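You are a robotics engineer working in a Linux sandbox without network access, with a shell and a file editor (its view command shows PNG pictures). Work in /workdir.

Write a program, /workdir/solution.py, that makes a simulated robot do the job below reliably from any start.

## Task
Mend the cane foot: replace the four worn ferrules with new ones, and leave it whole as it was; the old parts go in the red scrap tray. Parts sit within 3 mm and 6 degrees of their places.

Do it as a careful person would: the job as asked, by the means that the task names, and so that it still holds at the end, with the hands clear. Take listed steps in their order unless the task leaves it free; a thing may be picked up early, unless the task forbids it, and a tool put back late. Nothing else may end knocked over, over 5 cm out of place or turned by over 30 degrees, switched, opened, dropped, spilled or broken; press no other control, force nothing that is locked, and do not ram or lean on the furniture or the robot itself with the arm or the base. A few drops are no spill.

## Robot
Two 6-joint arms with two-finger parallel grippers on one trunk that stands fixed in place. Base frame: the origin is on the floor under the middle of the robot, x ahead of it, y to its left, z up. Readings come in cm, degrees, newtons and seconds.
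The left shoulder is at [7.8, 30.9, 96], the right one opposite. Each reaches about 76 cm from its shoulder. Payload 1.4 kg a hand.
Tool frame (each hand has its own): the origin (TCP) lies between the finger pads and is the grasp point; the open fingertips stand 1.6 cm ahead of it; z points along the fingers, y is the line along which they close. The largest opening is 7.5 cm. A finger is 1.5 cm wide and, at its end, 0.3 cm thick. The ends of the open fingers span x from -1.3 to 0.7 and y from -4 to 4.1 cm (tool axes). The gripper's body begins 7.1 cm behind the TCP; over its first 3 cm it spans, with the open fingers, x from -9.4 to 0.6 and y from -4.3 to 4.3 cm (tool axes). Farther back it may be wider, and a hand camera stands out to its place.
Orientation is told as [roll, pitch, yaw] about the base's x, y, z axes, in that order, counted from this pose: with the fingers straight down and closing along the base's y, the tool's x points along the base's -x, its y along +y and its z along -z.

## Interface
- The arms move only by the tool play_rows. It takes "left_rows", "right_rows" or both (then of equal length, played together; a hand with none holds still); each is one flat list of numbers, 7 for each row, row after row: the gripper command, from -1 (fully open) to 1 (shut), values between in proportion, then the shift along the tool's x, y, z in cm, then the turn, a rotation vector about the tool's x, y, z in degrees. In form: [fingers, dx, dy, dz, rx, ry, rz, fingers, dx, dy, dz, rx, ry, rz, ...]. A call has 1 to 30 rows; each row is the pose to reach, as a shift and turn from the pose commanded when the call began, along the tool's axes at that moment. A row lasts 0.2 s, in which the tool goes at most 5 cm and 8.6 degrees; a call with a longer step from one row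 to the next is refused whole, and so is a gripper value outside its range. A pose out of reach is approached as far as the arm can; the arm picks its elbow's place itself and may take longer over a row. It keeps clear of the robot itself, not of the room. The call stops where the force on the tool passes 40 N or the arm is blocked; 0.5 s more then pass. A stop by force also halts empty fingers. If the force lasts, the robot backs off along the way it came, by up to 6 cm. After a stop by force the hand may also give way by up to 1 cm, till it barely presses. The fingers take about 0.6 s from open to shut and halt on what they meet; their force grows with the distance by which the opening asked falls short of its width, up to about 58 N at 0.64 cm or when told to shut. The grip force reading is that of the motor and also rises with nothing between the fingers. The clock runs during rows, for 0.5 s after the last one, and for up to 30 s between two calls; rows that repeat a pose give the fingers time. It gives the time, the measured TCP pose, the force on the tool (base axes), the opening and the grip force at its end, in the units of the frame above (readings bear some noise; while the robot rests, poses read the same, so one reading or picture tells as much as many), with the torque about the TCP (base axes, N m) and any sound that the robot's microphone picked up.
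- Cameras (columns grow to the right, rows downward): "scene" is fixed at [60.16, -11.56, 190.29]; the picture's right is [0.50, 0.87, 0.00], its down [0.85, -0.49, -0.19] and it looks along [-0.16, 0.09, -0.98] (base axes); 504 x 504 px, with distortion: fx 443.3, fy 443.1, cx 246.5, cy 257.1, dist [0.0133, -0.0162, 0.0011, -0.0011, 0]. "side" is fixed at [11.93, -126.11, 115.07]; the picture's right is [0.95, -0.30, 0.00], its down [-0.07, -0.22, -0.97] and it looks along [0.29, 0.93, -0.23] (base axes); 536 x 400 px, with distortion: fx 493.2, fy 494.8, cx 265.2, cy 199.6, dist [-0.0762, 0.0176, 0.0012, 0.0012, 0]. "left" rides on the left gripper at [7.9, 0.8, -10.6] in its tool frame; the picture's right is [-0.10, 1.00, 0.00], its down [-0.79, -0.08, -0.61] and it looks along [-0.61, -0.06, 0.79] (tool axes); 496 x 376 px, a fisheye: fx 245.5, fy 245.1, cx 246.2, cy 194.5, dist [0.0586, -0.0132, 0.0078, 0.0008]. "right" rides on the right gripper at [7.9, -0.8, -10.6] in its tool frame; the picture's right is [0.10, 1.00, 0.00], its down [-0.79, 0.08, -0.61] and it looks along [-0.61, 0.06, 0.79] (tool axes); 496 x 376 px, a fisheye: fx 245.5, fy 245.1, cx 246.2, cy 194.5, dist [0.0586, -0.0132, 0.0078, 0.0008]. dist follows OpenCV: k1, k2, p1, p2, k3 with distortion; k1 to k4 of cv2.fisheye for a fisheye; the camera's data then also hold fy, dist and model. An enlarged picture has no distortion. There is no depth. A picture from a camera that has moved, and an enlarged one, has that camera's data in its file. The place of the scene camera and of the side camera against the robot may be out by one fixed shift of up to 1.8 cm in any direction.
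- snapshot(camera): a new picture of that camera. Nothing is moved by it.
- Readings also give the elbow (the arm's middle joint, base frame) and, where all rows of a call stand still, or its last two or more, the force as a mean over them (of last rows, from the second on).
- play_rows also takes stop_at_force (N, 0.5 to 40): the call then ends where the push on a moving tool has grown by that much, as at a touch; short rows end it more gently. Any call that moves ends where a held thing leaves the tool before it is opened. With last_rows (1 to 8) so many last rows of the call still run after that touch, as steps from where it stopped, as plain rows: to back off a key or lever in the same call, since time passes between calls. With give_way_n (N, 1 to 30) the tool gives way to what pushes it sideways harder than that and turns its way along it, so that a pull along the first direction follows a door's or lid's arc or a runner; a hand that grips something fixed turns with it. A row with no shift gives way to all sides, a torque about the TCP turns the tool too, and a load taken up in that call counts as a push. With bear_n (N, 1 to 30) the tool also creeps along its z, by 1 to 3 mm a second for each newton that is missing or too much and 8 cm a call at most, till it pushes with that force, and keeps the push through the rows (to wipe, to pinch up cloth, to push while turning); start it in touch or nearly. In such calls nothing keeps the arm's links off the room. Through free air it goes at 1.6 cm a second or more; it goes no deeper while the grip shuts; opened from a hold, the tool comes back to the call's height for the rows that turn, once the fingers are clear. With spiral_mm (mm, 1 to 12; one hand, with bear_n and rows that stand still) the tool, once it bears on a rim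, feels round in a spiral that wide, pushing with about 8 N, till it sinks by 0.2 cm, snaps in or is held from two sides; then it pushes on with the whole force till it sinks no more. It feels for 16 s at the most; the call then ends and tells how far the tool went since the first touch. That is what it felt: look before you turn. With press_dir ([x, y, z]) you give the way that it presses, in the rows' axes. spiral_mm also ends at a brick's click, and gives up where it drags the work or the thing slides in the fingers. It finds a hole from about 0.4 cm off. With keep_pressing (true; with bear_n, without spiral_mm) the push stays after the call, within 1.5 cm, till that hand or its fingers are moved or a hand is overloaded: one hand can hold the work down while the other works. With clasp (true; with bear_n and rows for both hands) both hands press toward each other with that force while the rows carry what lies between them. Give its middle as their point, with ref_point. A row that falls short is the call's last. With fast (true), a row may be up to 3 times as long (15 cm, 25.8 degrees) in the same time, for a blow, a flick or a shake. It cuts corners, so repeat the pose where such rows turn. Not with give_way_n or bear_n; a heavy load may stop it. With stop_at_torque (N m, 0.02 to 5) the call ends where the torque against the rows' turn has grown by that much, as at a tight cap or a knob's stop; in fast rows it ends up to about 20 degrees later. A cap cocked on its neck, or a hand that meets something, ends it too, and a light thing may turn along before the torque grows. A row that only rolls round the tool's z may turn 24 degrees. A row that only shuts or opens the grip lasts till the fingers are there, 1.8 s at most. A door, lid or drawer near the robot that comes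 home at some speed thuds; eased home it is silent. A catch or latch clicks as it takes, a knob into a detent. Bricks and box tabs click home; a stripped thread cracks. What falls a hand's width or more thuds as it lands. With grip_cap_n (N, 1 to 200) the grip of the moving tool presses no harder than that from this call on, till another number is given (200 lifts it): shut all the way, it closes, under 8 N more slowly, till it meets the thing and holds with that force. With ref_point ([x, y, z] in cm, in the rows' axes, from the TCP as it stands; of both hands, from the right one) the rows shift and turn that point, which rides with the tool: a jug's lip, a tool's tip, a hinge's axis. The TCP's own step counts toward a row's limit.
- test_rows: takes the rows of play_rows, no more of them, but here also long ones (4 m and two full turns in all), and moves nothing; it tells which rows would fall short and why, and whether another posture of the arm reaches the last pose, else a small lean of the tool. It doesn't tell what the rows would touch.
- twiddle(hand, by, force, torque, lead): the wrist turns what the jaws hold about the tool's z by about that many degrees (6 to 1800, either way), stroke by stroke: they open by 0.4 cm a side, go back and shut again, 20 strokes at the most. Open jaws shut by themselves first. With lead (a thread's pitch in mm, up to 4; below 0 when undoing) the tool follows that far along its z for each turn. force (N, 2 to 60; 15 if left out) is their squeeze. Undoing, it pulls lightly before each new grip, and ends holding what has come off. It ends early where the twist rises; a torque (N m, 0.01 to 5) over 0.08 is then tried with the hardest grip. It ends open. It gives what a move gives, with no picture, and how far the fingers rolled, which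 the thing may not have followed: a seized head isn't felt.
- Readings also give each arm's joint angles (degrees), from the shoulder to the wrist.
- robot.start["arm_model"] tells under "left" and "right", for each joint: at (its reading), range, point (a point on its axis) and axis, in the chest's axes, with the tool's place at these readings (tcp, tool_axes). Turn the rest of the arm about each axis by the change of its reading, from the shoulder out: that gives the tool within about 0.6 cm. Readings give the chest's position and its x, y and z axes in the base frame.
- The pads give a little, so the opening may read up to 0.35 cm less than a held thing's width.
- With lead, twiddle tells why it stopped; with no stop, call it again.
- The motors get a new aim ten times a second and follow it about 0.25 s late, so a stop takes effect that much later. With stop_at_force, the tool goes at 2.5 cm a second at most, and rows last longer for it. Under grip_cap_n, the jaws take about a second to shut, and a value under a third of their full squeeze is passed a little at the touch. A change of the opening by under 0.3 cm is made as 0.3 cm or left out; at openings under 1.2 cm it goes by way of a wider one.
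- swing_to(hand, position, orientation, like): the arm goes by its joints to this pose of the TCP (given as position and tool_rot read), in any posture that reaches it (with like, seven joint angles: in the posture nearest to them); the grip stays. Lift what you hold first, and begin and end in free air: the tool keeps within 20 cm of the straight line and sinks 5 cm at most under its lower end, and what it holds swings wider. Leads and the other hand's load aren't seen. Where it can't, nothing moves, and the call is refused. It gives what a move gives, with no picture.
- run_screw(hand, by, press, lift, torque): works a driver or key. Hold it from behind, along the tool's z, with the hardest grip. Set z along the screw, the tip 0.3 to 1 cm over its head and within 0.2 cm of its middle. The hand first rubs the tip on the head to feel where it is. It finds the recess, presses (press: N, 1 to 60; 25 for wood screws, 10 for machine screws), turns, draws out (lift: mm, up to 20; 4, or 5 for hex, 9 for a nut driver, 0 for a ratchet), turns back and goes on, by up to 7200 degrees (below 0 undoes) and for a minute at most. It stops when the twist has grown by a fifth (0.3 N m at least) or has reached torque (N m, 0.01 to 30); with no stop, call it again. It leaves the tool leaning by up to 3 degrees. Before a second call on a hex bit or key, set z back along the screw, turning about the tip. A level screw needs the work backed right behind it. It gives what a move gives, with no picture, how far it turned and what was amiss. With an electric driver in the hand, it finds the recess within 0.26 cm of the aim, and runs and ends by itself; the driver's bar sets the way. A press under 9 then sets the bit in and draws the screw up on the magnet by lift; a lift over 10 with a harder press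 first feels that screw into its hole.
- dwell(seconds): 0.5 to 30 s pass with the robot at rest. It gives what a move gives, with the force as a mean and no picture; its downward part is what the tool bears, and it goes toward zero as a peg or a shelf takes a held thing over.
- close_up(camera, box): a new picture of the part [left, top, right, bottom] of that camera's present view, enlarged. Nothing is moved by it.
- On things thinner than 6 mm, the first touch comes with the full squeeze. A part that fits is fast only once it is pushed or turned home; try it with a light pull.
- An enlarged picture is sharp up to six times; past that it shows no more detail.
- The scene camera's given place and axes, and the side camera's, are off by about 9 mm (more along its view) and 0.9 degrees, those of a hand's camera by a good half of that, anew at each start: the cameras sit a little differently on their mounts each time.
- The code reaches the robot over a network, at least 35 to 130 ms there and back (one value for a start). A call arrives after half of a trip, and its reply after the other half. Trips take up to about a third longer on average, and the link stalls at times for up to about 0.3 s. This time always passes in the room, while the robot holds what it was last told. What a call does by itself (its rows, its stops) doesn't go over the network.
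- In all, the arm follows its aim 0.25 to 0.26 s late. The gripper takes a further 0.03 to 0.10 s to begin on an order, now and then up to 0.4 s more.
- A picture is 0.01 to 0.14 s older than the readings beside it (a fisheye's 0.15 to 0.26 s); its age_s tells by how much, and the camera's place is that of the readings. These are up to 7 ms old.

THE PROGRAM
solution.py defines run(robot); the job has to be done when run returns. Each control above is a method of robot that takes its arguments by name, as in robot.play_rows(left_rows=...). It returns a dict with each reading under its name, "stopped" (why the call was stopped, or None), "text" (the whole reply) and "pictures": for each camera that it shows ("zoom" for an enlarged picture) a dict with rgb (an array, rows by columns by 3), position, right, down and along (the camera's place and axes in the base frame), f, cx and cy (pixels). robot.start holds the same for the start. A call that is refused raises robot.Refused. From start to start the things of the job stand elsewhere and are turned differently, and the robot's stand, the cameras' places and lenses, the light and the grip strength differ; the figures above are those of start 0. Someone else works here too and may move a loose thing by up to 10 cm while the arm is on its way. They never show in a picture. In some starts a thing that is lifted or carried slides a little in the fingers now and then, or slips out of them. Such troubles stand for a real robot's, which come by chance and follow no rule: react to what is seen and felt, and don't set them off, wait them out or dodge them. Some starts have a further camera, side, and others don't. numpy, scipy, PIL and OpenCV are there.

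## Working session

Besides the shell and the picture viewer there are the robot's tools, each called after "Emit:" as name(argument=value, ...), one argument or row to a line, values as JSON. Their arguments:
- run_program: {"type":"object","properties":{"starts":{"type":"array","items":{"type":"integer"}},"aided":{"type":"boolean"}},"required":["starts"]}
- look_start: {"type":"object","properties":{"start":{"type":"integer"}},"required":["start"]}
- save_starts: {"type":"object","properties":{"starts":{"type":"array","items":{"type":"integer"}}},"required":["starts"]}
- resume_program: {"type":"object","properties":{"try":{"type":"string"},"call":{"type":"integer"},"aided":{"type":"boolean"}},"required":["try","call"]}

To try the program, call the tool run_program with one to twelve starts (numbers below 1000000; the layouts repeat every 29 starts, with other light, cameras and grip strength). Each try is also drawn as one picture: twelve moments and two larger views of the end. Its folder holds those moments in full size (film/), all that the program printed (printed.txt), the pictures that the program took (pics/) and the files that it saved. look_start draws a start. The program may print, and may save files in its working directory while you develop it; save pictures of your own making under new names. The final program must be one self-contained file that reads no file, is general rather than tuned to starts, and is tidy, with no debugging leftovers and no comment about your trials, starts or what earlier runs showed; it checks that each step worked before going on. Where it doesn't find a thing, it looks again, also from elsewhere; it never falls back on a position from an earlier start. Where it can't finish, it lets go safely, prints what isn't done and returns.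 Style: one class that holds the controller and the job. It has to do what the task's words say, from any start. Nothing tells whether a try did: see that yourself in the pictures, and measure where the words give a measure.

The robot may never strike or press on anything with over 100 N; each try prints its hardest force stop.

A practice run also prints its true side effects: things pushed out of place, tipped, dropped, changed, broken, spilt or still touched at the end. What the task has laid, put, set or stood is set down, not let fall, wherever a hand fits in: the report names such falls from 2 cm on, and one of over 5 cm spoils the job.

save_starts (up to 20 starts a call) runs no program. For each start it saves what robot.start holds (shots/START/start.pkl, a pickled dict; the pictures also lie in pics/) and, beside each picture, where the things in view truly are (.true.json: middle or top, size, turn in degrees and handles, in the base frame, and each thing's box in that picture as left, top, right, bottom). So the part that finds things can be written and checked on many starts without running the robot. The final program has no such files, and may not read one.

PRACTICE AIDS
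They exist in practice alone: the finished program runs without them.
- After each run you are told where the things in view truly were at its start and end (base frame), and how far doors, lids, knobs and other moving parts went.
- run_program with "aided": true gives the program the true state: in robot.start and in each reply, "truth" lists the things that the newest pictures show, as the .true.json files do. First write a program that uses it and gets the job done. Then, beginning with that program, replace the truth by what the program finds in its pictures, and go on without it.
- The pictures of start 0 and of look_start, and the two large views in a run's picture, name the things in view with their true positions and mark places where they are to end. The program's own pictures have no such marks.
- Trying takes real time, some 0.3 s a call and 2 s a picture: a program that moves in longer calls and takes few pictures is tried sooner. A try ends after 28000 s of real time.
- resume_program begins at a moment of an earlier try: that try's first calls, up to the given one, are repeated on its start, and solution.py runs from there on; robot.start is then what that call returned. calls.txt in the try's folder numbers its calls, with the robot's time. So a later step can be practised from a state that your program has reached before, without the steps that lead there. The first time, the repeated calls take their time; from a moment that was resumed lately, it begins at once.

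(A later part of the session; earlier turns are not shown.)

```bash
cd /workdir; cat src/b_arm.py src/d_plan.py
```

```text
from a_geom import *


# ---------------------------------------------------------------- the arms
# Joint vectors: bearing, upper arm's rise, elbow, wrist pitch, wrist yaw, wrist roll.

FINGERS_AHEAD = np.array([[0.0, 0, 1], [0, 1, 0], [-1, 0, 0]])
TUCKED = rad([108, -95, -85, 0, 0])                 # all joints but the bearing, with the hand drawn in
FRICTION = rad([0.35, 0.8, 0.85, 1.1, 0.6, 0.6])    # how far a moving joint trails its command, to begin with


def read_pose(reading, hand):
    rot = Rotation.from_euler("xyz", reading[hand + "_tool_rot"], degrees=True).as_matrix() @ FINGERS_DOWN
    return np.array(reading[hand + "_position"], float), rot


def arm_geometry(start, hand):
    """Link lengths and joint limits, from the robot's own model."""
    model = start["arm_model"][hand]
    real = np.linalg.norm(model["axis"], axis=1) > 0.5
    axes = unit(np.array(model["axis"])[real])
    points = np.array(model["point"])[real] + start["chest position"]
    tcp = np.array(model["tcp"]) + start["chest position"]
    rot = Rotation.from_matrix(np.array(model["tool_axes"]).T).as_matrix()
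    ahead = unit((points[3] - points[0]) * [1, 1, 0])
    wrist = points[4] + axes[4] * (axes[4] @ (points[5] - points[4]))
    spots = [(p - points[0]) @ ahead + 1j * p[2] for p in (*points[1:4], wrist)]
    arm = Record(base=points[0] * [1, 1, 0], shoulder=spots[0], links=np.abs(np.diff(spots)),
                 wrist=(wrist - tcp) @ rot, limits=np.tile([[-9.0], [9.0]], 6))
    joints = inverse(arm, tcp, rot)[0]
    signs = np.sign(np.sum(axes * turn_vector(forward(arm, joints + 0.01 * np.eye(6))[1] @ rot.T), axis=1))
    travel = rad(np.array(model["range"])[real] - np.array(model["at"])[real, None])
    arm.limits = np.sort(joints + signs * travel.T, axis=0)
    return arm


def skeleton(arm, joints):
    """The shoulder, elbow, pitch joint and wrist centre."""
    steps = arm.links * np.exp(1j * np.cumsum(joints[..., 1:4], axis=-1))
    spots = arm.shoulder + np.concatenate([0 * steps[..., :1], np.cumsum(steps, axis=-1)], axis=-1)
    return arm.base + spots.real[..., None] * heading(joints[..., :1]) + spots.imag[..., None] * UP


def forward(arm, joints):
    angles = np.stack([-joints[..., 1:4].sum(axis=-1), joints[..., 4], joints[..., 5]], axis=-1)
    wrist = Rotation.from_euler("YZX", angles.reshape(-1, 3)).as_matrix().reshape(angles.shape + (3,))
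    rot = turn(joints[..., :1] * UP) @ wrist @ FINGERS_AHEAD
    return skeleton(arm, joints)[..., 3, :] - rot @ arm.wrist, rot


def inverse(arm, pos, rot):
    """The joints for tool poses, and how far they are from the nearest limit (below zero: out of reach)."""
    wrist = pos + rot @ arm.wrist - arm.base
    bearing = np.arctan2(wrist[..., 1], wrist[..., 0])
    m = turn(-bearing[..., None] * UP) @ rot @ FINGERS_AHEAD.T
    pitch = np.arctan2(m[..., 2, 0], m[..., 0, 0])
    yaw, roll = np.arcsin(np.clip(m[..., 1, 0], -1, 1)), np.arctan2(-m[..., 1, 2], m[..., 1, 1])
    upper, fore, neck = arm.links
    span = np.hypot(wrist[..., 0], wrist[..., 1]) + 1j * wrist[..., 2] - neck * np.exp(1j * pitch) - arm.shoulder
    elbow = -np.arccos(np.clip((np.abs(span) ** 2 - upper ** 2 - fore ** 2) / (2 * upper * fore), -1, 0.995))
    rise = np.angle(span / (upper + fore * np.exp(1j * elbow)))
    joints = np.stack([bearing, rise, elbow, pitch - rise - elbow, yaw, roll], axis=-1)
    margin = np.minimum(joints - arm.limits[0], arm.limits[1] - joints).min(axis=-1)
    return joints, np.minimum(margin, rad(4) * (upper + fore - 0.5 - np.abs(span)))


def row_counts(arm, path):
    """How many rows each step of a path of postures takes at full speed."""
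    pos, rot = forward(arm, path)
    cosine = (np.sum(rot[..., 1:, :, :] * rot[..., :-1, :, :], axis=(-1, -2)) - 1) / 2
    return np.maximum(np.linalg.norm(np.diff(pos, axis=-2), axis=-1) / 4.2, np.arccos(np.clip(cosine, -1, 1)) / rad(7.4))


def paced(arm, path, pace):
    """One posture for each row along a path, setting off and arriving gently."""
    if len(path) == 2:
        path = np.linspace(*path, 8)
    run = np.r_[0, np.cumsum(row_counts(arm, path))] / pace
    for count in range(1, 999):
        rows = np.arange(count)
        strides = np.minimum(1, np.minimum((rows + 1) / 1.5, (count - rows) / 2.5))
        if strides.sum() >= run[-1]:
            break
    return np.stack([np.interp(np.cumsum(strides) / strides.sum() * run[-1], run, joint) for joint in path.T], axis=1)
from c_scene import *


# ---------------------------------------------------------------- room for the hand

FOOT_HEIGHT, SOCKET_DEPTH = 12.4, 2.8       # table to a seated ferrule's top; how deep a leg goes into it
FULL_OPENING = 7.5
HOVER = 5.0                                 # how far above a grasp the hand stops to look
PINCH = np.array([-0.2, 0.0, 0.7])          # where the pads meet a ferrule, in the tool frame
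HEAD = 1.4                                  # the middle of a ferrule's head, along its axis

# Balls (x, y, z, radius) that cover the hand, in the tool frame. A finger's y counts from its pad.
FINGER_BALLS = np.array([
    (-0.35, 0.15, 1.35, 0.25), (0.35, 0.15, 1.3, 0.25), (-1.2, 0.2, 0.4, 0.35), (0.35, 0.2, 0.2, 0.35),
    (-2.2, 0.4, -1.2, 0.55), (0.1, 0.4, -1.2, 0.6), (-3.2, 0.7, -3.0, 0.8), (-0.3, 0.8, -3.0, 1.0),
    (-1.0, 1.9, -5.8, 1.8), (-4.4, 1.2, -5.6, 1.4), (-8.2, 0.6, -6.5, 1.1)])
BODY_BALLS = np.array([(x, y, -8.7, 1.9) for x in (-7.6, -4.4, -1.2) for y in (-2.6, 2.6)] + [
    (-4.4, 0, -12, 3.2), (2, 0, -12, 0.7), (5, 0, -12, 0.7), (9, 0, -12, 2.3)])


def arm_balls(arm, joints, opening, hold=None):
    """Balls that cover the hand, what it holds, and the arm; the last three are the upper arm's."""
    finger = FINGER_BALLS + [0, opening / 2, 0, 0]
    load = [] if hold is None else [(*(hold.pos + s * hold.axis), 1.6) for s in (-1, 1)]
    hand = np.vstack([finger, finger * [1, -1, 1, 1], *load, BODY_BALLS])
    doubt = 0.06 * np.maximum(np.linalg.norm(hand[:, :3], axis=1) - 2, 0)
    pos, rot = forward(arm, joints)
    shoulder, elbow, neck, wrist = np.moveaxis(skeleton(arm, joints), -2, 0)
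    pitch = joints[..., 1:4].sum(axis=-1)[..., None]
    motor = wrist + 5.5 * (np.cos(pitch) * UP - np.sin(pitch) * heading(joints[..., 0]))
    links = [wrist, motor, *np.linspace(neck, elbow, 5), *np.linspace(elbow, shoulder, 4)[1:]]
    centres = np.concatenate([pos[..., None, :] + hand[:, :3] @ np.swapaxes(rot, -1, -2), np.stack(links, axis=-2)], -2)
    return centres, np.r_[hand[:, 3] + doubt, 4.5, 5.0, [6.0] * 5, [5.0] * 3]


def block(pos, half, rot=np.eye(3), rounding=0.0, soft=False):
    """A rounded box that is in the way. Touching a soft one does no harm, but may spoil a grasp."""
    return Record(pos=np.asarray(pos, float), half=np.asarray(half, float), rot=rot, rounding=rounding, soft=soft)


def bar(a, b, radius, soft=False):
    return block((a + b) / 2, [0, 0, np.linalg.norm(b - a) / 2], frame_along(unit(b - a)), radius, soft)


def distance_to(obstacle, points):
    beyond = np.abs((points - obstacle.pos) @ obstacle.rot) - obstacle.half
    x, y, z = np.moveaxis(beyond, -1, 0)
    outside = np.maximum(beyond, 0)
    inside = np.minimum(np.maximum(np.maximum(x, y), z), 0)
    return np.sqrt(np.einsum("...i,...i", outside, outside)) + inside - obstacle.rounding


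def gaps(room, arm, joints, opening, hold=None):
    """For each posture, the smallest gaps to the table, to hard things and to soft things."""
    centres, radii = arm_balls(arm, joints, opening, hold)
    camera, upper_arm = centres[:, -11], centres[:, -4:]
    hard = np.linalg.norm(upper_arm - camera[:, None], axis=2).min(axis=1) - 7.5
    centres, radii = centres[:, :-3], radii[:-3]
    height = centres[..., 2] - room.table
    soft = np.min((height - 2.5 * plan_value(room.paper, centres)) / 2.7 - radii, axis=1)
    for obstacle in room.blocks:
        which = np.flatnonzero(distance_to(obstacle, centres[:, -12]) < 25)
        least = soft if obstacle.soft else hard
        least[which] = np.minimum(least[which], np.min(distance_to(obstacle, centres[which]) - radii, axis=1))
    return np.min(height - radii, axis=1), hard, soft


def pose_costs(room, arm, pos, rot, opening, rises=(0, HOVER / 2, HOVER)):
    """How awkward each tool pose is, the way straight down to it included; infinite where it can't be done."""
    costs = np.full(len(pos), np.inf)
    which = np.flatnonzero((rot[:, 2, 2] < -np.cos(rad(66))) & (np.abs(rot[:, 2, 1]) < 0.3))
    joints, margin = inverse(arm, pos[which] + np.multiply.outer(rises, UP)[:, None], rot[which])
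    margin = margin.min(axis=0)
    reached = margin > rad(4)
    if not reached.any():
        return costs
    which, joints, margin = which[reached], joints[:, reached], margin[reached]
    table, hard, soft = (gap.reshape(len(rises), -1).min(axis=0) for gap in gaps(room, arm, joints.reshape(-1, 6), opening))
    cost = (3 * np.maximum(1 - margin / rad(16), 0) ** 2 + 4 * np.maximum(0.55 - table, 0)
            + 3 * np.maximum(1 - hard / 2, 0) ** 2 + 2 * np.maximum(0.7 - soft, 0)
            + 3 * np.abs(rot[which, 2, 1]) + (rot[which, 2, 0] + 0.25) ** 2 + 0.1 * joints[0, :, 5] ** 2)
    costs[which] = np.where((table > 0.15) & (hard > 0), cost, np.inf)
    return costs


def hold_across(slope, place=HEAD, pinch=PINCH):
    """A ferrule between the pads; it would stand mouth down with the tool tilted by slope."""
    axis = -np.array([np.sin(slope), 0, np.cos(slope)])
    return Record(pos=pinch - place * axis, axis=axis, width=3.2, cost=0.0 if place == HEAD else 1.5)


HOLDS = ([hold_across(slope, place) for place in (HEAD, -0.4) for slope in rad(np.arange(-180, 180, 5))]
         + [Record(pos=PINCH, axis=np.array([0.0, side, 0]), width=4.0, cost=1.0) for side in (-1, 1)])


def tool_poses(hold, places, axes):
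    """The tool poses that put a held ferrule at each place with each axis: one for every roll about that axis."""
    first = unit(np.cross([0, 1.0, 0] if abs(hold.axis[1]) < 0.7 else UP, hold.axis))
    inside = np.stack([np.cross(hold.axis, first), -first, hold.axis])
    rot = frame_along(axes)[:, None] @ (turn(rad(np.arange(0, 360, 7.5))[:, None] * UP) @ inside)
    return places[:, None] - rot @ hold.pos, rot


def best_poses(room, arm, holds, places, axes, **how):
    """For each hold and each pose of the ferrule: the least cost, and the tool pose that has it."""
    pos, rot = (np.array(part) for part in zip(*(tool_poses(hold, places, axes) for hold in holds)))
    costs = np.empty(pos.shape[:3])
    for width in {hold.width for hold in holds}:
        some = np.array([hold.width == width for hold in holds])
        costs[some] = pose_costs(room, arm, pos[some].reshape(-1, 3), rot[some].reshape(-1, 3, 3), width + 1.6,
                                 **how).reshape(costs[some].shape)
    best = (*np.indices(costs.shape[:2]), np.argmin(costs, axis=2))
    return costs[best], pos[best], rot[best]


def ferrule_axis(way, tilt):
    way, tilt = np.broadcast_arrays(way, tilt)
    return np.sin(tilt)[..., None] * heading(way) + np.cos(tilt)[..., None] * UP


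def resting_height(axis):
    """How high a ferrule's middle is when its lowest point touches the ground."""
    radius, place = np.concatenate(FERRULE).T
    return np.max(radius * np.hypot(axis[..., :1], axis[..., 1:2]) - place * axis[..., 2:], axis=-1)


def route(room, arm, goal):
    """The stretches of a short, safe way from the arm's posture to the goal, or None."""
    def ways_out(joints):
        pos, rot = forward(arm, joints)
        rises = np.array([3.0, 7, 12, 18])[:, None]
        raised, margin = inverse(arm, pos + rises * UP - rises ** 2 / 40 * heading(joints[0]), np.tile(rot, (4, 1, 1)))
        return [joints, *raised[margin > 0], np.r_[joints[0], TUCKED]]

    corners = np.array([(arm.joints, a, b, goal) for a in ways_out(arm.joints) for b in ways_out(goal)])
    stretches = [np.linspace(corners[:, k], corners[:, k + 1], count, axis=1) for k, count in enumerate((8, 30, 8))]
    paths = np.concatenate(stretches, axis=1)
    gap = np.min(gaps(room, arm, paths.reshape(-1, 6), arm.opening, arm.hold), axis=0).reshape(len(paths), -1)
    lengths = row_counts(arm, paths)
    cost = np.sum(lengths * (1 + 12 * np.exp(-np.maximum(gap[:, 1:], -5) / 0.8)), axis=1)
    best = int(np.argmin(cost))
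    if gap[best].min() < min(0, gap[best, 0], gap[best, -1]) - 0.7:
        return None
    return [stretch[best] for stretch in stretches if np.ptp(stretch[best], axis=0).max() > 1e-6]
```

```bash
cd /workdir; sed -n 1,360p src/e_job.py
```

```text
from d_plan import *


# ---------------------------------------------------------------- what the hand cameras see

# A finger's outline (x, distance out from the pad, z): along the curved edge, over the tip, up the back.
FINGER_EDGE = np.array([(-4.43, 0, -3.8), (-3.04, 0, -1.7), (-1.64, 0, 0.4), (-0.51, 0, 1.6), (0.55, 0, 1.49),
                        (0.55, 0.27, 1.48), (0.7, 0.43, -0.5), (0.7, 0.92, -2.2), (0.7, 1.64, -3.8)])
FINGER_ROOT = np.array([(0.7, 3.7, -7), (0.7, 0, -7), (-9, 0, -5.7)])
FERRULE_OUTLINE = solid_outline(FERRULE)
ROD_OUTLINE = joined_outline(solid_outline(ROD, 90, floor=-3.0), solid_outline(([(0.72, 0.0)],), 50))
ANY_WAY = frame_along(np.vstack([ferrule_axis(*grid(rad(np.arange(0, 360, 20)), [rad(82)])),
                                 ferrule_axis(*grid(rad(np.arange(0, 360, 30)), rad([58, 110]))), UP, -UP]))


def calibrate_lens(picture, pos, rot, opening):
    """The hand camera's pose in the tool frame: as given, and as the fingers in its picture show it to be."""
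    lens = view_of(picture)
    lens.pos, lens.rot = (lens.pos - pos) @ rot, rot.T @ lens.rot
    given = lens.pos, lens.rot
    finger = FINGER_EDGE + [0, opening / 2, 0]
    fit = fit_outline(lens, line_outline([finger, finger[::-1] * [1, -1, 1]]), np.zeros(3), [np.eye(3)],
                      0.4, rad(0.5), "black")
    if fit.score > 0.35:
        lens.pos, lens.rot = (lens.pos - fit.pos) @ fit.rot, fit.rot.T @ lens.rot
    return given, lens


def cover_hull(view, corners):
    """Marks a convex thing as hiding what lies behind it."""
    edges = np.linspace(corners[:, None], corners[None], 6).reshape(-1, 3)
    cv2.fillConvexPoly(view.hidden, cv2.convexHull(np.clip(project(view, edges), -9999, 9999).astype(np.int32)), 1.0)


def arm_shadow(view, arm, joints):
    """The pixels of a fixed camera that an arm would cover."""
    centres, radii = arm_balls(arm, joints, arm.opening, arm.hold)
    sizes = view.f[0] * (radii + 1) / np.maximum((centres - view.pos) @ view.rot[:, 2], 5)
    covered = np.zeros_like(view.hidden)
    for (u, v), size in zip(np.clip(project(view, centres), -9999, 9999), sizes):
        cv2.circle(covered, (int(u), int(v)), int(size), 1.0, -1)
    return covered


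class CaneMender:
    """Leads both arms and does the job with them. A step that goes wrong raises RuntimeError and is taken anew."""

    def __init__(self, robot):
        self.robot = robot
        self.reading = robot.start
        self.chest = np.array(robot.start["chest position"], float)
        self.arms = [self.wake(hand) for hand in HANDS]
        self.views = {name: view_of(picture) for name, picture in robot.start["pictures"].items()}
        self.scene_shift = np.zeros(3)      # how far the scene camera is from its given place
        self.table = self.chest[2] - 22     # a usual working height, until the cane foot is measured
        self.tabletop, self.paper = table_regions(self.views["scene"], self.table)
        self.fitter = self.cane = self.tray = self.board = None
        self.legs, self.loose = [], []
        self.survey_due = False

    def wake(self, hand):
        arm = arm_geometry(self.robot.start, hand)
        pos, rot = read_pose(self.robot.start, hand)
        arm.name, arm.opening, arm.hold, arm.parked = hand, FULL_OPENING, None, False
        arm.aim = arm.joints = inverse(arm, pos, rot)[0]
        arm.sag, arm.way, arm.friction = np.zeros(6), np.zeros(6), FRICTION.copy()
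        arm.mount, arm.lens = calibrate_lens(self.robot.start["pictures"][hand], pos, rot, self.width(arm))
        return arm

    # ------------------------------------------------------------ moving

    def pose(self, arm):
        return read_pose(self.reading, arm.name)

    def width(self, arm):
        return self.reading[arm.name + "_gripper_width"]

    def send(self, arm, aims):
        """Plays one row for each commanded posture. Tells whether all of them ran."""
        fingers = float(np.clip(1 - 2 * arm.opening / FULL_OPENING, -1, 1))
        for first in range(0, len(aims), 30):
            here, frame = forward(arm, arm.aim)
            pos, rot = forward(arm, aims[first:first + 30])
            rows = np.c_[np.full(len(pos), fingers), (pos - here) @ frame, np.degrees(turn_vector(frame.T @ rot))]
            self.reading = self.robot.play_rows(**{arm.name + "_rows": rows.ravel().tolist()})
            arm.joints, arm.aim = inverse(arm, *self.pose(arm))[0], aims[first:first + 30][-1]
            if self.reading["stopped"]:
                arm.aim, arm.way = arm.joints + arm.sag, np.zeros(6)
                return False
        return True

    def follow(self, arm, stretches, pace=1.0, touch=False):
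        """Leads the arm through stretches of postures, commanding ahead of them by what the joints will trail.

        Where no touch is expected, the trailing is learnt from where the arm comes to rest, and a stop is an error."""
        before, aims = arm.joints, [arm.aim]
        for stretch in stretches:
            path = [aims[-1]]
            for joints in stretch:
                if joints is not before:
                    arm.way = np.clip(arm.way + (joints - before) / rad(0.1), -1, 1)
                path.append(joints + arm.sag + arm.friction * arm.way)
                before = joints
            aims += list(paced(arm, np.array(path), pace))
        arm.parked = False
        through = self.send(arm, np.array(aims[1:] + aims[-1:]))
        if not touch:
            if not through:
                raise RuntimeError(f"the {arm.name} arm was stopped: {self.reading['stopped']}")
            miss = np.clip(before - arm.joints, -rad(1.5), rad(1.5))
            arm.sag = np.clip(arm.sag + 0.45 * miss, -rad(4), rad(4))
            arm.friction = np.clip(arm.friction + 0.15 * miss * arm.way, 0.3 * FRICTION, 3 * FRICTION)
        return through

    def move(self, arm, pos, rot=None, **how):
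        """Takes the tool straight to a pose nearby."""
        here, frame = self.pose(arm)
        parts = np.linspace(0, 1, 7)[1:, None]
        rots = turn(parts * turn_vector((frame if rot is None else rot) @ frame.T)) @ frame
        return self.follow(arm, [inverse(arm, here + parts * (pos - here), rots)[0]], **how)

    def lift(self, arm, height=HOVER):
        pos, _ = self.pose(arm)
        self.move(arm, pos + height * UP, pace=0.6)

    def grip(self, arm, opening):
        arm.opening = opening
        self.send(arm, np.array([arm.aim] * 2))

    def travel(self, arm, goal, without=()):
        """Takes the arm to a posture, round whatever is in the way."""
        other = self.arms[arm is self.arms[0]]
        room = self.room(without)
        centres, radii = arm_balls(other, other.joints, other.opening)
        room.blocks += [block(centre, [0, 0, 0], rounding=radius + 3) for centre, radius in zip(centres[-24::2], radii[-24::2])]
        stretches = route(room, arm, goal)
        if stretches is None:
            raise RuntimeError(f"no free way for the {arm.name} arm")
        self.follow(arm, [stretch[1:] for stretch in stretches])

    def hover(self, arm, pos, rot, height=HOVER, without=()):
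        """Brings the tool over a pose, with the other arm out of the way."""
        for other in self.arms:
            if other is not arm and not other.parked:
                self.park(other)
        self.travel(arm, inverse(arm, pos + height * UP, rot)[0], without)

    def park(self, arm, wanted=None):
        """Draws an arm in, where it hides the least of the wanted places from the scene camera."""
        view = self.views["scene"]
        pixels = project(view, np.dstack([PLAN_XY, np.full(PLAN_XY.shape[:2], self.table)])[::6, ::6])
        wanted = self.work_area() if wanted is None else wanted
        outward = np.sign(arm.base[1] - self.chest[1])
        postures = [np.r_[outward * rad(bearing), TUCKED] for bearing in (30, 45, 15, 0, -20, -40)]
        costs = [np.sum(sample(arm_shadow(view, arm, joints), pixels) * wanted[::6, ::6]) + 3 * k
                 for k, joints in enumerate(postures)]
        goal = postures[int(np.argmin(costs))]
        if np.abs(goal - arm.joints).max() > rad(5):
            self.travel(arm, goal)
        arm.parked = True

    # ------------------------------------------------------------ looking

    def look(self, camera, point=None, radius=None):
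        """A view in the base frame; with a point, an enlarged one of the ball around it."""
        arm = next((arm for arm in self.arms if arm.name == camera), None)
        if point is None:
            view = view_of(self.robot.snapshot(camera=camera)["pictures"][camera])
        else:
            wide = self.views[camera] if arm is None else arm.lens
            if arm is not None:
                pos, rot = self.pose(arm)
                point = (point - pos) @ rot
            size = np.array(wide.rgb.shape[1::-1])
            half = np.clip(wide.f[0] * radius / np.linalg.norm(point - wide.pos), size[0] / 12, size.min() / 2 - 1)
            middle = np.clip(project(wide, point), half, size - half)
            box = [int(edge) for edge in np.r_[middle - half, middle + half]]
            view = view_of(self.robot.close_up(camera=camera, box=box)["pictures"]["zoom"])
        view.camera = camera
        if arm is None:
            view.pos = view.pos + self.scene_shift
            for each in self.arms:
                view.hidden = np.maximum(view.hidden, arm_shadow(view, each, each.joints))
            if point is None:
                self.views[camera] = view
            return view
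        rot = view.rot @ arm.mount[1].T
        pos = view.pos - rot @ arm.mount[0]
        view.pos, view.rot, view.tool = pos + rot @ arm.lens.pos, rot @ arm.lens.rot, (pos, rot)
        finger = np.vstack([FINGER_EDGE, FINGER_ROOT]) + [0, self.width(arm) / 2, 0]
        for corners in (finger, finger * [1, -1, 1], np.c_[tuple(grid([-9.4, 0.7], [-6, 6], [-7, -10]))]):
            cover_hull(view, pos + corners @ rot.T)
        return view

    def work_area(self):
        near = np.min([np.linalg.norm(PLAN_XY - arm.base[:2], axis=2) for arm in self.arms], axis=0) < 72
        return (near & (self.paper < 0)) * np.where(self.tabletop > 0, 1.0, 0.3 * (self.tabletop > -25))

    def scene_views(self):
        """Pictures of the scene camera, the arms each time uncovering what they hid before."""
        wanted = self.work_area()
        for _ in range(3):
            for arm in self.arms:
                self.park(arm, wanted)
            view = self.look("scene")
            yield view
            wanted = wanted * np.where(plan_of(view, self.table, view.hidden) > 0.5, 5, 0.2)

    def hand_views(self):
        """Pictures of the hand cameras from above the table."""
        for arm in self.arms:
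            for bearing in rad([-40, 0, 40]):
                pos, rot = arm.base + 36 * heading(bearing) + (self.table + 26) * UP, tool_rotation(bearing, 0.1)
                if plan_value(self.tabletop, pos[None])[0] > -15:
                    self.hover(arm, pos, rot, 0)
                    yield self.look(arm.name)

    def find_cane(self):
        for view in self.scene_views():
            tops, _ = guess_cane(view, self.table + FOOT_HEIGHT)
            zoom = self.look("scene", tops.mean(axis=0), 14)
            fits = [fit_outline(zoom, FERRULE_OUTLINE, top - 2 * UP, [np.eye(3)], [0.4, 0.4, 0.3], 0.005, "grey", tries=2)
                    for top in tops]
            good = np.array([fit.score for fit in fits]) > 0.4
            if good.sum() >= 3:
                break
        else:
            raise RuntimeError("the cane foot is not to be seen")
        seen = on_level(zoom, project(zoom, [fit.pos + 1.5 * UP for fit in fits]), tops[0, 2] - 0.5)[good] @ [1, 1j, 0]
        stretch, middle = np.polyfit(LEG_PLACES[good] @ [1, 1j, 0], seen, 1)
        middle = zoom.pos + ([middle.real, middle.imag, tops[0, 2] - 0.5] - zoom.pos) / abs(stretch)
        self.table = middle[2] + 0.5 - FOOT_HEIGHT
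        self.cane = Record(pos=np.r_[middle[:2], self.table], rot=turn(np.angle(stretch) * UP))
        self.fitter = min(self.arms, key=lambda arm: np.linalg.norm(arm.base - self.cane.pos))
        self.legs = [Record(pos=self.cane.pos + self.cane.rot @ place + (FOOT_HEIGHT - 2) * UP, state="worn", seat=None)
                     for place in LEG_PLACES]
        self.legs.sort(key=lambda leg: np.linalg.norm(leg.pos - self.fitter.base))
        self.tabletop, self.paper = table_regions(view, self.table)

    def register(self):
        """Finds how far the scene camera is off, by looking at a ferrule from close by."""
        leg = self.legs[0]
        pos, rot, _ = self.leg_grasp(leg)
        expected = leg.pos
        for height, spread in ((9.0, 1.8), (HOVER, 0.8)):
            self.hover(self.fitter, pos + expected - leg.pos, rot, height, [leg])
            seen = self.sight_on_leg(expected, spread, "grey")
            if seen.score < 0.4:
                raise RuntimeError("the hand camera doesn't see the ferrule that the scene camera shows")
            expected = seen.pos
        shift = expected - leg.pos
        self.scene_shift, self.table = self.scene_shift + shift, self.table + shift[2]
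        for thing in (self.cane, self.views["scene"], *self.legs):
            thing.pos = thing.pos + shift
        leg.seat = leg.pos
        self.map_table(self.views["scene"])

    def map_table(self, view):
        self.tabletop, self.paper = table_regions(view, self.table)
        self.board = find_board(view, self.table)
        red = (redness(plan_of(view, self.table + 2)) > 0.25) & (self.tabletop > -5)
        middle = peaks(cv2.blur(red.astype(np.float32), (45, 45)), 1, 1)[0]
        tray = fit_tray(view, self.table, middle, 2.5, rad(np.arange(0, 180, 3)))
        if tray.share > 0.4:
            self.tray = tray

    def survey(self):
        """Finds the tray and all ferrules that are not on a leg or in a hand."""
        count = 4 + sum((leg.state != "worn") - (leg.state in ("loose", "done")) for leg in self.legs)
        count -= sum(arm.hold is not None for arm in self.arms)
        found = []
        for k, view in enumerate(chain(self.scene_views(), self.hand_views())):
            if k == 0 or (self.tray is None and view.camera == "scene"):
                self.map_table(view)
            self.add_ferrules(view, found, count)
            if len(found) >= count and self.tray is not None:
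                break
        self.loose, self.survey_due = found, False

    def add_ferrules(self, view, found, count):
        """Takes a closer look at each spot that may be a loose ferrule."""
        spots = rubber_spots(plan_of(view, self.table + 1.5)) * (self.work_area() > 0)
        spots *= plan_of(view, self.table + 1.5, view.hidden) < 0.5
        zoom = None
        for x, y, strength in peaks(spots, 24, 2.5):
            spot = np.array([x, y, self.table + 1.5])
            if len(found) >= count or strength < 0.22:
                break
            if self.on_cane(view, spot) or any(np.linalg.norm((spot - other.pos)[:2]) < 2.2 for other in found):
                continue
            if zoom is None or not in_picture(zoom, project(zoom, spot + 3.5 * heading(np.arange(6)))).all():
                zoom = self.look(view.camera, spot, 9)
            fit = fit_outline(zoom, FERRULE_OUTLINE, spot, ANY_WAY, [0.5, 0.5, 0.4], rad([6, 6, 8]), "grey", tries=4)
            if fit.score > 0.5 and all(np.linalg.norm((fit.pos - other.pos)[:2]) > 2.2 for other in found):
                found.append(Record(pos=self.at_rest(zoom, fit), axis=fit.axis, worn=looks_worn(zoom, fit), misses=0))

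    def on_cane(self, view, spot):
        """Whether what shows at this spot is a part of the cane foot or its clamp."""
        ray = np.linspace(spot, spot + (view.pos - spot) * FOOT_HEIGHT / (view.pos - spot)[2], 12)
        return any(distance_to(part, ray).min() < 0 for part in self.cane_blocks())

    def at_rest(self, view, ferrule):
        """The place on a ferrule's line of sight at which it rests on the table or the peg board."""
        ends = ferrule.pos + np.outer([-1.6, 1.6], ferrule.axis)
        inside = np.abs((ends - self.board.pos) @ turn(self.board.yaw * UP))[:, :2].max(axis=1) < BOARD_HALF - 0.4
        height = self.table + resting_height(ferrule.axis) + BOARD_HEIGHT * inside.all()
        return on_level(view, project(view, ferrule.pos), height)

    def sight_on_leg(self, pos, spread, shade):
        view = self.look(self.fitter.name, pos, 2.8 + 2 * spread)
        return fit_outline(view, FERRULE_OUTLINE, pos, [np.eye(3)], spread, rad([2.5, 2.5, 0.01]), shade)

    # ------------------------------------------------------------ what is in the way

    def cane_blocks(self, without=()):
        blocks = [block(self.cane.pos + 2 * UP, [6.2, 6.2, 2.2], self.cane.rot)]
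        for leg in self.legs:
            bend = np.r_[leg.pos[:2], self.table + 5.6]
            blocks.append(bar(self.cane.pos + 4.6 * UP, bend, 1.0))
            if not any(leg is other for other in without):
                blocks.append(bar(bend + 2 * UP, leg.pos + UP, 1.7))
        return blocks

    def room(self, without=()):
        """Everything that a hand has to keep clear of, but for the things it is after."""
        blocks = [block(self.chest + [3, 0, -7], [11, 38, 3]), bar(self.chest - 60 * UP, self.chest + 70 * UP, 8)]
        if self.cane:
            blocks += self.cane_blocks(without)
        if self.tray:
            rot = turn(self.tray.yaw * UP)
            for side in ([1, 0], [-1, 0], [0, 1], [0, -1]):
                middle = self.tray.pos + rot @ np.r_[side * TRAY_HALF, TRAY_HEIGHT / 2]
                blocks.append(block(middle, np.r_[np.abs(side[::-1]) * TRAY_HALF, TRAY_HEIGHT / 2], rot))
        if self.board:
            rot = turn(self.board.yaw * UP)
            blocks.append(block(self.board.pos, [BOARD_HALF, BOARD_HALF, BOARD_HEIGHT], rot, soft=True))
            blocks += [block(self.board.pos + rot @ peg, [0, 0, 2.1], rounding=0.8, soft=True) for peg in PEG_PLACES]
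        blocks += [bar(other.pos - 0.8 * other.axis, other.pos + other.axis, 1.6, soft=True)
                   for other in self.loose if not any(other is thing for thing in without)]
        return Record(table=self.table, paper=self.paper, blocks=blocks)

    # ------------------------------------------------------------ taking the worn ferrules off

    def leg_grasp(self, leg):
        """The tool's pose and hold for a ferrule on a leg: nearly upright, where the arm is stiffest along the leg."""
        slopes = rad(np.arange(0, 46, 3))
        holds = [hold_across(slope, pinch=np.array([-0.4, 0, 0.2])) for slope in slopes]
        costs, pos, rot = best_poses(self.room([leg]), self.fitter, holds, leg.pos[None], UP[None], rises=(0, 3, 6))
        best = int(np.argmin(costs[:, 0] + 12 * (slopes - rad(12)) ** 2))
        if not np.isfinite(costs[best, 0]):
            raise RuntimeError("a leg is out of reach")
        return pos[best, 0], rot[best, 0], holds[best]

    def take_hold(self, arm, hold, seen, rot):
        """Goes down round a ferrule that the hand camera has just seen, and shuts the fingers on it."""
        pos = seen.pos - rot @ hold.pos
        arm.opening = hold.width + 1.6
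        self.move(arm, pos, rot, pace=0.5)
        if np.linalg.norm(self.pose(arm)[0] - pos) > 0.3:
            self.move(arm, pos, rot, touch=True)
```

```bash
cd /workdir; sed -n 360,700p src/e_job.py
```

```text
            self.move(arm, pos, rot, touch=True)
        self.grip(arm, 0)
        if not hold.width - 1.3 < self.width(arm) < hold.width + 0.3:
            raise RuntimeError(f"the {arm.name} hand shut on {self.width(arm):.1f} cm, which is no ferrule")

    def pull_off(self, leg):
        arm = self.fitter
        pos, rot, hold = self.leg_grasp(leg)
        arm.opening = FULL_OPENING
        self.hover(arm, pos, rot, without=[leg])
        seen = self.sight_on_leg(leg.pos, 0.8, "grey")
        if seen.score < 0.4:
            raise RuntimeError("a worn ferrule is not to be seen on its leg")
        leg.seat = seen.pos
        self.take_hold(arm, hold, seen, turn_between(UP, seen.axis) @ rot)
        start, rot = self.pose(arm)
        for _ in range(3):
            self.move(arm, start + 6 * UP, rot, pace=0.2, touch=True)
            if self.pose(arm)[0][2] - start[2] > 4:
                break
        else:
            raise RuntimeError("a worn ferrule doesn't come off")
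        leg.state, hold.worn = "bare", True
        arm.hold = hold

    def scrap(self, arm):
        """Sets the worn ferrule in the hand down on a free part of the tray's floor."""
        if self.tray is None:
            raise RuntimeError("the scrap tray is not to be seen")
        for _ in range(4):
            pos, rot = self.tray_pose(arm)
            self.hover(arm, pos, rot, 6)
            view = self.look(arm.name)
            tray = fit_tray(view, self.table, self.tray.pos, 3.0, self.tray.yaw + rad(np.arange(-30, 31, 3)))
            spot = (pos + rot @ arm.hold.pos) * [1, 1, 0] + self.table * UP
            if tray.share < 0.15 or np.linalg.norm(tray.pos - self.tray.pos) > 2.5:
                raise RuntimeError("the scrap tray has been moved")
            around = project(view, spot + tray.pos - self.tray.pos + 1.5 * heading(np.arange(12) * np.pi / 6))
            taken = (sample(redness(view.rgb), around) < 0.1) & (sample(view.hidden, around) < 0.5)
            if taken.sum() < 7:
                return self.set_down(arm, pos, rot)
            self.loose.append(Record(pos=spot + 1.6 * UP, axis=UP, worn=True, misses=0))
        raise RuntimeError("no free place in the scrap tray")

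    def tray_pose(self, arm):
        x, y, way, tilt = grid(np.linspace(-6.5, 6.5, 8), np.linspace(-4, 4, 5), rad(np.arange(-180, 180, 15)),
                               rad(np.arange(0, 61, 10)))
        rot = tool_rotation(way, tilt)
        axes = rot @ arm.hold.axis
        places = self.tray.pos + np.c_[x, y, 0.4 + resting_height(axes)] @ turn(self.tray.yaw * UP).T
        pos = places - rot @ arm.hold.pos
        costs = pose_costs(self.room(), arm, pos, rot, arm.hold.width + 1.0, rises=(0, 3, 6))
        costs += np.linalg.norm(rot - self.pose(arm)[1], axis=(1, 2)) + 0.02 * np.linalg.norm(pos - self.pose(arm)[0], axis=1)
        for other in self.loose:
            costs += 2 * np.maximum(5 - np.linalg.norm(places - other.pos, axis=1), 0) ** 2
        best = int(np.argmin(costs))
        if not np.isfinite(costs[best]):
            raise RuntimeError("the scrap tray is out of reach")
        return pos[best], rot[best]

    def set_down(self, arm, pos, rot):
        hold = arm.hold
        self.move(arm, pos - 0.2 * UP, rot, pace=0.5, touch=True)
        self.check_hold(arm)
        self.grip(arm, hold.width + 1.0)
        arm.hold = None
        self.loose.append(Record(pos=pos + rot @ hold.pos, axis=rot @ hold.axis, worn=hold.worn, misses=0))
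        self.lift(arm, 6)

    def check_hold(self, arm):
        if self.width(arm) < 1.5:
            raise RuntimeError(f"a ferrule has slipped out of the {arm.name} hand")

    def in_tray(self, ferrule):
        return self.tray is not None and bool(
            np.all(np.abs((ferrule.pos - self.tray.pos) @ turn(self.tray.yaw * UP))[:2] < TRAY_HALF - 0.5))

    # ------------------------------------------------------------ bringing the new ferrules

    def fitting_poses(self, leg, holds):
        """For each hold: the cost and the tool's pose for putting a ferrule on a leg with both in side view."""
        room = self.room([leg])
        for other in self.legs:
            if other is not leg:
                in_line = leg.pos + 14 * unit(leg.pos - other.pos)
                room.blocks.append(bar(in_line - 3 * UP, in_line + 6 * UP, 1.0, soft=True))
        costs, pos, rot = best_poses(room, self.fitter, holds, leg.pos[None], UP[None], rises=(0, 3, 5.5))
        tilts = np.arcsin(-rot[:, 0, 2, 0])
        usable = np.array([abs(hold.axis[1]) < 0.3 and abs((hold.pos - PINCH) @ hold.axis + HEAD) < 1.1 for hold in holds])
        return np.where(usable & (tilts > rad(38)), costs[:, 0], np.inf), pos[:, 0], rot[:, 0]

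    def way_stations(self, leg, ferrule):
        """Free places to lay a ferrule down, each with an axis and the cost of getting it from there onto the leg."""
        room = self.room([ferrule])
        spots = np.dstack([PLAN_XY, np.full(PLAN_XY.shape[:2], self.table + 1.4)])[::10, ::10].reshape(-1, 3)
        space = np.min([distance_to(obstacle, spots) for obstacle in room.blocks]
                       + [plan_value(self.tabletop, spots), -plan_value(self.paper, spots)], axis=0)
        reach = np.linalg.norm((spots - self.fitter.base)[:, :2], axis=1)
        spot_costs = (0.15 * np.maximum(8 - space, 0) ** 2 + 0.03 * np.linalg.norm(spots - leg.pos, axis=1)
                      + 0.03 * np.min([np.linalg.norm(spots - origin, axis=1) for origin in self.origins(ferrule)], axis=0))
        spot_costs[(space < 4) | (reach > 54)] = np.inf
        chosen = [k for k in np.argsort(spot_costs)[:45] if np.isfinite(spot_costs[k])]
        fit_costs = self.fitting_poses(leg, HOLDS)[0]
        ready = np.flatnonzero(np.isfinite(fit_costs))
        if not chosen or not len(ready):
            raise RuntimeError("no room to lay a ferrule down")
        spot, way = grid(chosen, rad(np.arange(0, 360, 20)))
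        axes = ferrule_axis(way, rad(82))
        onward = best_poses(room, self.fitter, [HOLDS[k] for k in ready], spots[spot], axes, rises=(0, HOVER))[0]
        onward = np.min(onward + fit_costs[ready, None], axis=0) + spot_costs[spot]
        good = [k for k in np.argsort(onward)[:60] if np.isfinite(onward[k])]
        # Failing those, any way down at a roomy place makes the next pick easy.
        easy = spot_costs + 0.05 * np.maximum(np.abs(reach - 38) - 6, 0) ** 2
        any_spot, any_way, tilt = grid(np.argsort(easy)[:4], rad(np.arange(0, 360, 30)), rad([82, 100, 115]))
        axes = np.vstack([axes[good], ferrule_axis(any_way, tilt)])
        places = np.c_[spots[np.r_[spot[good], any_spot], :2], self.table + resting_height(axes)]
        return places, axes, np.r_[onward[good], 8 + easy[any_spot] + 4 * (tilt - rad(82))]

    def origins(self, ferrule):
        return [ferrule.pos] if ferrule else [self.pose(arm)[0] for arm in self.arms if arm.hold]

    def plan_pick(self, ferrule, leg):
        """The arm, hold and tool rotation for a loose ferrule that make the rest of its way the easiest."""
        room, options, stations = self.room([ferrule]), [], None
        for arm in sorted(self.arms, key=lambda arm: arm is not self.fitter):
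            costs, _, rot = best_poses(room, arm, HOLDS, ferrule.pos[None], ferrule.axis[None])
            costs = costs[:, 0] + [hold.cost for hold in HOLDS]
            possible = np.flatnonzero(costs < costs.min() + 6)
            if not len(possible):
                continue
            holds = [HOLDS[k] for k in possible]
            if ferrule.worn:
                onward = np.full(len(holds), 0.0 if arm is self.fitter else 9.0)
            else:
                stations = stations or self.way_stations(leg, ferrule)
                onward = best_poses(room, arm, holds, *stations[:2], rises=(0, HOVER))[0]
                onward = 2 + np.min(onward + stations[2], axis=1)
                if arm is self.fitter:
                    onward = np.minimum(onward, self.fitting_poses(leg, holds)[0])
            options += [(costs[k] + rest, arm, HOLDS[k], rot[k, 0]) for k, rest in zip(possible, onward)]
        if not any(np.isfinite(option[0]) for option in options):
            raise RuntimeError("no way to pick up a ferrule")
        return min(options, key=lambda option: option[0])[1:]

    def fetch(self, ferrule, leg):
        ferrule.misses += 1
        for _ in range(3):
            arm, hold, rot = self.plan_pick(ferrule, leg)
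            arm.opening = FULL_OPENING
            self.hover(arm, ferrule.pos - rot @ hold.pos, rot, without=[ferrule])
            view = self.look(arm.name, ferrule.pos, 5.5)
            shade = "grey" if ferrule.worn else "black"
            seen = fit_outline(view, FERRULE_OUTLINE, ferrule.pos, frame_along(np.array([ferrule.axis, -ferrule.axis])),
                               [1.0, 1.0, 0.7], rad([7, 7, 10]), shade, tries=4)
            if seen.score < 0.6:
                seen = max(seen, fit_outline(view, FERRULE_OUTLINE, ferrule.pos, ANY_WAY, [1.2, 1.2, 0.7], rad([6, 6, 8]),
                                             shade, tries=4), key=lambda fit: fit.score)
            if seen.score < 0.45:
                raise RuntimeError("a ferrule is no longer where it lay")
            if np.linalg.norm(seen.pos - ferrule.pos) < 2.5 and angle_between(seen.axis, ferrule.axis) < rad(14):
                self.take_hold(arm, hold, seen, turn_between(ferrule.axis, seen.axis) @ rot)
                arm.hold = Record(**vars(hold), worn=ferrule.worn)
                self.loose = [other for other in self.loose if other is not ferrule]
                return self.lift(arm)
            ferrule.axis, ferrule.pos = seen.axis, seen.pos
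            ferrule.pos[2] = np.clip(seen.pos[2] - resting_height(seen.axis) - self.table, 0, BOARD_HEIGHT)
            ferrule.pos[2] += self.table + resting_height(seen.axis)
        raise RuntimeError("a ferrule doesn't look the same twice")

    def lay_down(self, arm, leg):
        places, axes, onward = self.way_stations(leg, None)
        costs, pos, rot = best_poses(self.room(), arm, [arm.hold], places, axes)
        best = int(np.argmin(costs[0] + onward))
        if not np.isfinite(costs[0, best]):
            raise RuntimeError("no way to lay a ferrule down")
        self.hover(arm, pos[0, best], rot[0, best], 3)
        self.set_down(arm, pos[0, best], rot[0, best])
        self.survey_due = abs(axes[best, 2] - np.cos(rad(82))) > 0.1

    # ------------------------------------------------------------ putting the new ferrules on

    def sight_pair(self, leg_top, spread):
        """The ferrule in the fitter's hand and the leg's top, both from one picture. Updates the hold."""
        arm, hold = self.fitter, self.fitter.hold
        pos, rot = self.pose(arm)
        middle = pos + rot @ hold.pos
        ends = np.array([middle + 1.5 * UP, leg_top - 2.2 * UP])
        view = self.look(arm.name, ends.mean(axis=0), np.linalg.norm(ends[0] - ends[1]) / 2 + spread)
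        pos, rot = view.tool
        held = fit_outline(view, FERRULE_OUTLINE, pos + rot @ hold.pos, [frame_along(rot @ hold.axis)],
                           [0.35, 0.1, 0.35], rad([1, 5, 1]), "black", frame=rot)
        if held.score < 0.35:
            raise RuntimeError("the ferrule in the hand is not to be seen")
        hold.pos, hold.axis = (held.pos - pos) @ rot, held.axis @ rot
        cover_hull(view, held.pos + np.vstack([r * heading(np.arange(12) * np.pi / 6) + s * UP
                                               for r, s in ((1.3, -2.05), (1.7, 2))]) @ held.rot.T)
        rod = fit_outline(view, ROD_OUTLINE, leg_top, [np.eye(3)], spread, rad([2.5, 2.5, 0.01]), "other")
        if rod.score < 0.35:
            raise RuntimeError("the bare leg is not to be seen")
        return held, rod

    def put_on(self, leg, pos, rot):
        """Lines the ferrule's mouth up with the leg by sight, slides it on and lets go."""
        arm = self.fitter
        top = leg.seat + (SOCKET_DEPTH - 2) * UP
        self.hover(arm, pos + leg.seat - leg.pos, rot, SOCKET_DEPTH + 2.3, [leg])
        spread = 0.7
        for attempt in range(9):
            held, rod = self.sight_pair(top, spread)
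            top, spread = rod.pos, 0.25
            offset = held.pos - 2 * held.axis - rod.pos
            gap = offset @ rod.axis
            aside = np.linalg.norm(offset - gap * rod.axis)
            if gap < -0.8 and aside < 0.45:
                break
            pos, rot = self.pose(arm)
            if 0 < gap < 1.0 and aside < 0.09 + 0.01 * attempt and angle_between(held.axis, rod.axis) < rad(3):
                self.move(arm, pos - (gap + 1.8) * UP, pace=0.2, touch=True)
                continue
            if gap < 0.1:
                self.move(arm, pos + (1.0 - gap) * UP, touch=True)
            rot = turn_between(held.axis, rod.axis) @ rot
            self.sink_to(arm, rod.pos + 2.5 * rod.axis - rot @ arm.hold.pos, rot)
        else:
            raise RuntimeError("a ferrule doesn't go onto its leg")
        self.grip(arm, 5.0)
        arm.hold, leg.state = None, "loose"
        self.lift(arm, 4)

    def sink_to(self, arm, pos, rot):
        """Comes to a pose from above, every joint always from the same side, so that it then sinks straight on."""
        goal, above = inverse(arm, np.array([pos, pos + UP]), np.array([rot, rot]))[0]
        side = np.where(np.abs(above - goal) > rad(0.1), np.sign(above - goal), 1)
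        back = goal + side * np.maximum(np.abs(above - goal), rad(0.6))
        self.follow(arm, [[back], [goal]], pace=0.3)

    def press_home(self, leg):
        """Takes the ferrule anew from above, pushes it home, and checks that it holds and sits as the old one did."""
        arm = self.fitter
        pos, rot, hold = self.leg_grasp(leg)
        arm.opening = FULL_OPENING
        self.hover(arm, pos, rot, without=[leg])
        seen = self.sight_on_leg(leg.seat + 0.5 * UP, [0.4, 0.4, 0.7], "black")
        if seen.score < 0.4:
            leg.state = "bare"
            raise RuntimeError("a new ferrule hasn't stayed on its leg")
        self.take_hold(arm, hold, seen, turn_between(UP, seen.axis) @ rot)
        pos, rot = self.pose(arm)
        seat = pos + min(leg.seat[2] - seen.pos[2], 0) * UP
        for depth in np.arange(1.0, 6, 0.6):
            if not self.move(arm, seat - depth * UP, rot, pace=0.3, touch=True):
                break
            if self.reading[arm.name + "_force"][2] > 32:
                break
        home = self.pose(arm)[0]
        self.move(arm, home + 0.8 * UP, rot, pace=0.4, touch=True)
        fast = self.pose(arm)[0][2] - home[2] < 0.5
        self.move(arm, home, rot, touch=True)
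        self.grip(arm, 5.0)
        arm.opening = FULL_OPENING
        self.move(arm, self.leg_grasp(leg)[0] + HOVER * UP, self.leg_grasp(leg)[1], pace=0.6)
        seen = self.sight_on_leg(leg.seat, 0.4, "black")
        if fast and seen.score > 0.4 and seen.pos[2] - leg.seat[2] < 0.3:
            leg.state = "done"

    # ------------------------------------------------------------ the job

    def step(self):
        """Does the next thing that is due. Tells whether there was one."""
        def leg_that_is(state):
            return next((leg for leg in self.legs if leg.state == state), None)

        holder = next((arm for arm in self.arms if arm.hold), None)
        strays = [ferrule for ferrule in self.loose if ferrule.worn and not self.in_tray(ferrule)]
        spares = [ferrule for ferrule in self.loose if not ferrule.worn]
        leg = leg_that_is("bare")
        if not any(leg.seat is not None for leg in self.legs):
            self.find_cane()
            self.register()
        elif self.survey_due:
            self.survey()
        elif holder and holder.hold.worn:
            self.scrap(holder)
            self.survey_due = not leg_that_is("worn")
        elif holder:
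            cost, pos, rot = (part[0] for part in self.fitting_poses(leg, [holder.hold]))
            if holder is self.fitter and np.isfinite(cost):
                self.put_on(leg, pos, rot)
            else:
                self.lay_down(holder, leg)
        elif strays:
            self.fetch(strays[0], None)
        elif leg_that_is("worn"):
            self.pull_off(leg_that_is("worn"))
        elif leg_that_is("loose"):
            self.press_home(leg_that_is("loose"))
        elif leg and spares:
            self.fetch(min(spares, key=lambda spare: np.linalg.norm(spare.pos - self.cane.pos) + 50 * spare.misses), leg)
        else:
            return False
        return True

    def recover(self):
        """After a step has gone wrong: frees the hands that hold nothing loose, and has the table looked over."""
        for arm in self.arms:
            if arm.hold and self.width(arm) < 1.5:
                arm.hold = None
            if not arm.hold and arm.opening < 3:
                self.grip(arm, 5.0)
            pos, _ = self.pose(arm)
            if pos[2] < self.table + FOOT_HEIGHT + 4 and not arm.parked:
                self.move(arm, pos + 4 * UP, touch=True)
        self.survey_due = True

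    def run(self):
        mishaps = 0
        for _ in range(90):
            try:
                if not self.step():
                    break
            except RuntimeError as mishap:
                print("Trying again, since", mishap)
                mishaps += 1
                self.recover()
                if mishaps > 10:
                    break
        for arm in self.arms:
            self.park(arm)
        print([leg.state for leg in self.legs])


def run(robot):
    CaneMender(robot).run()
```

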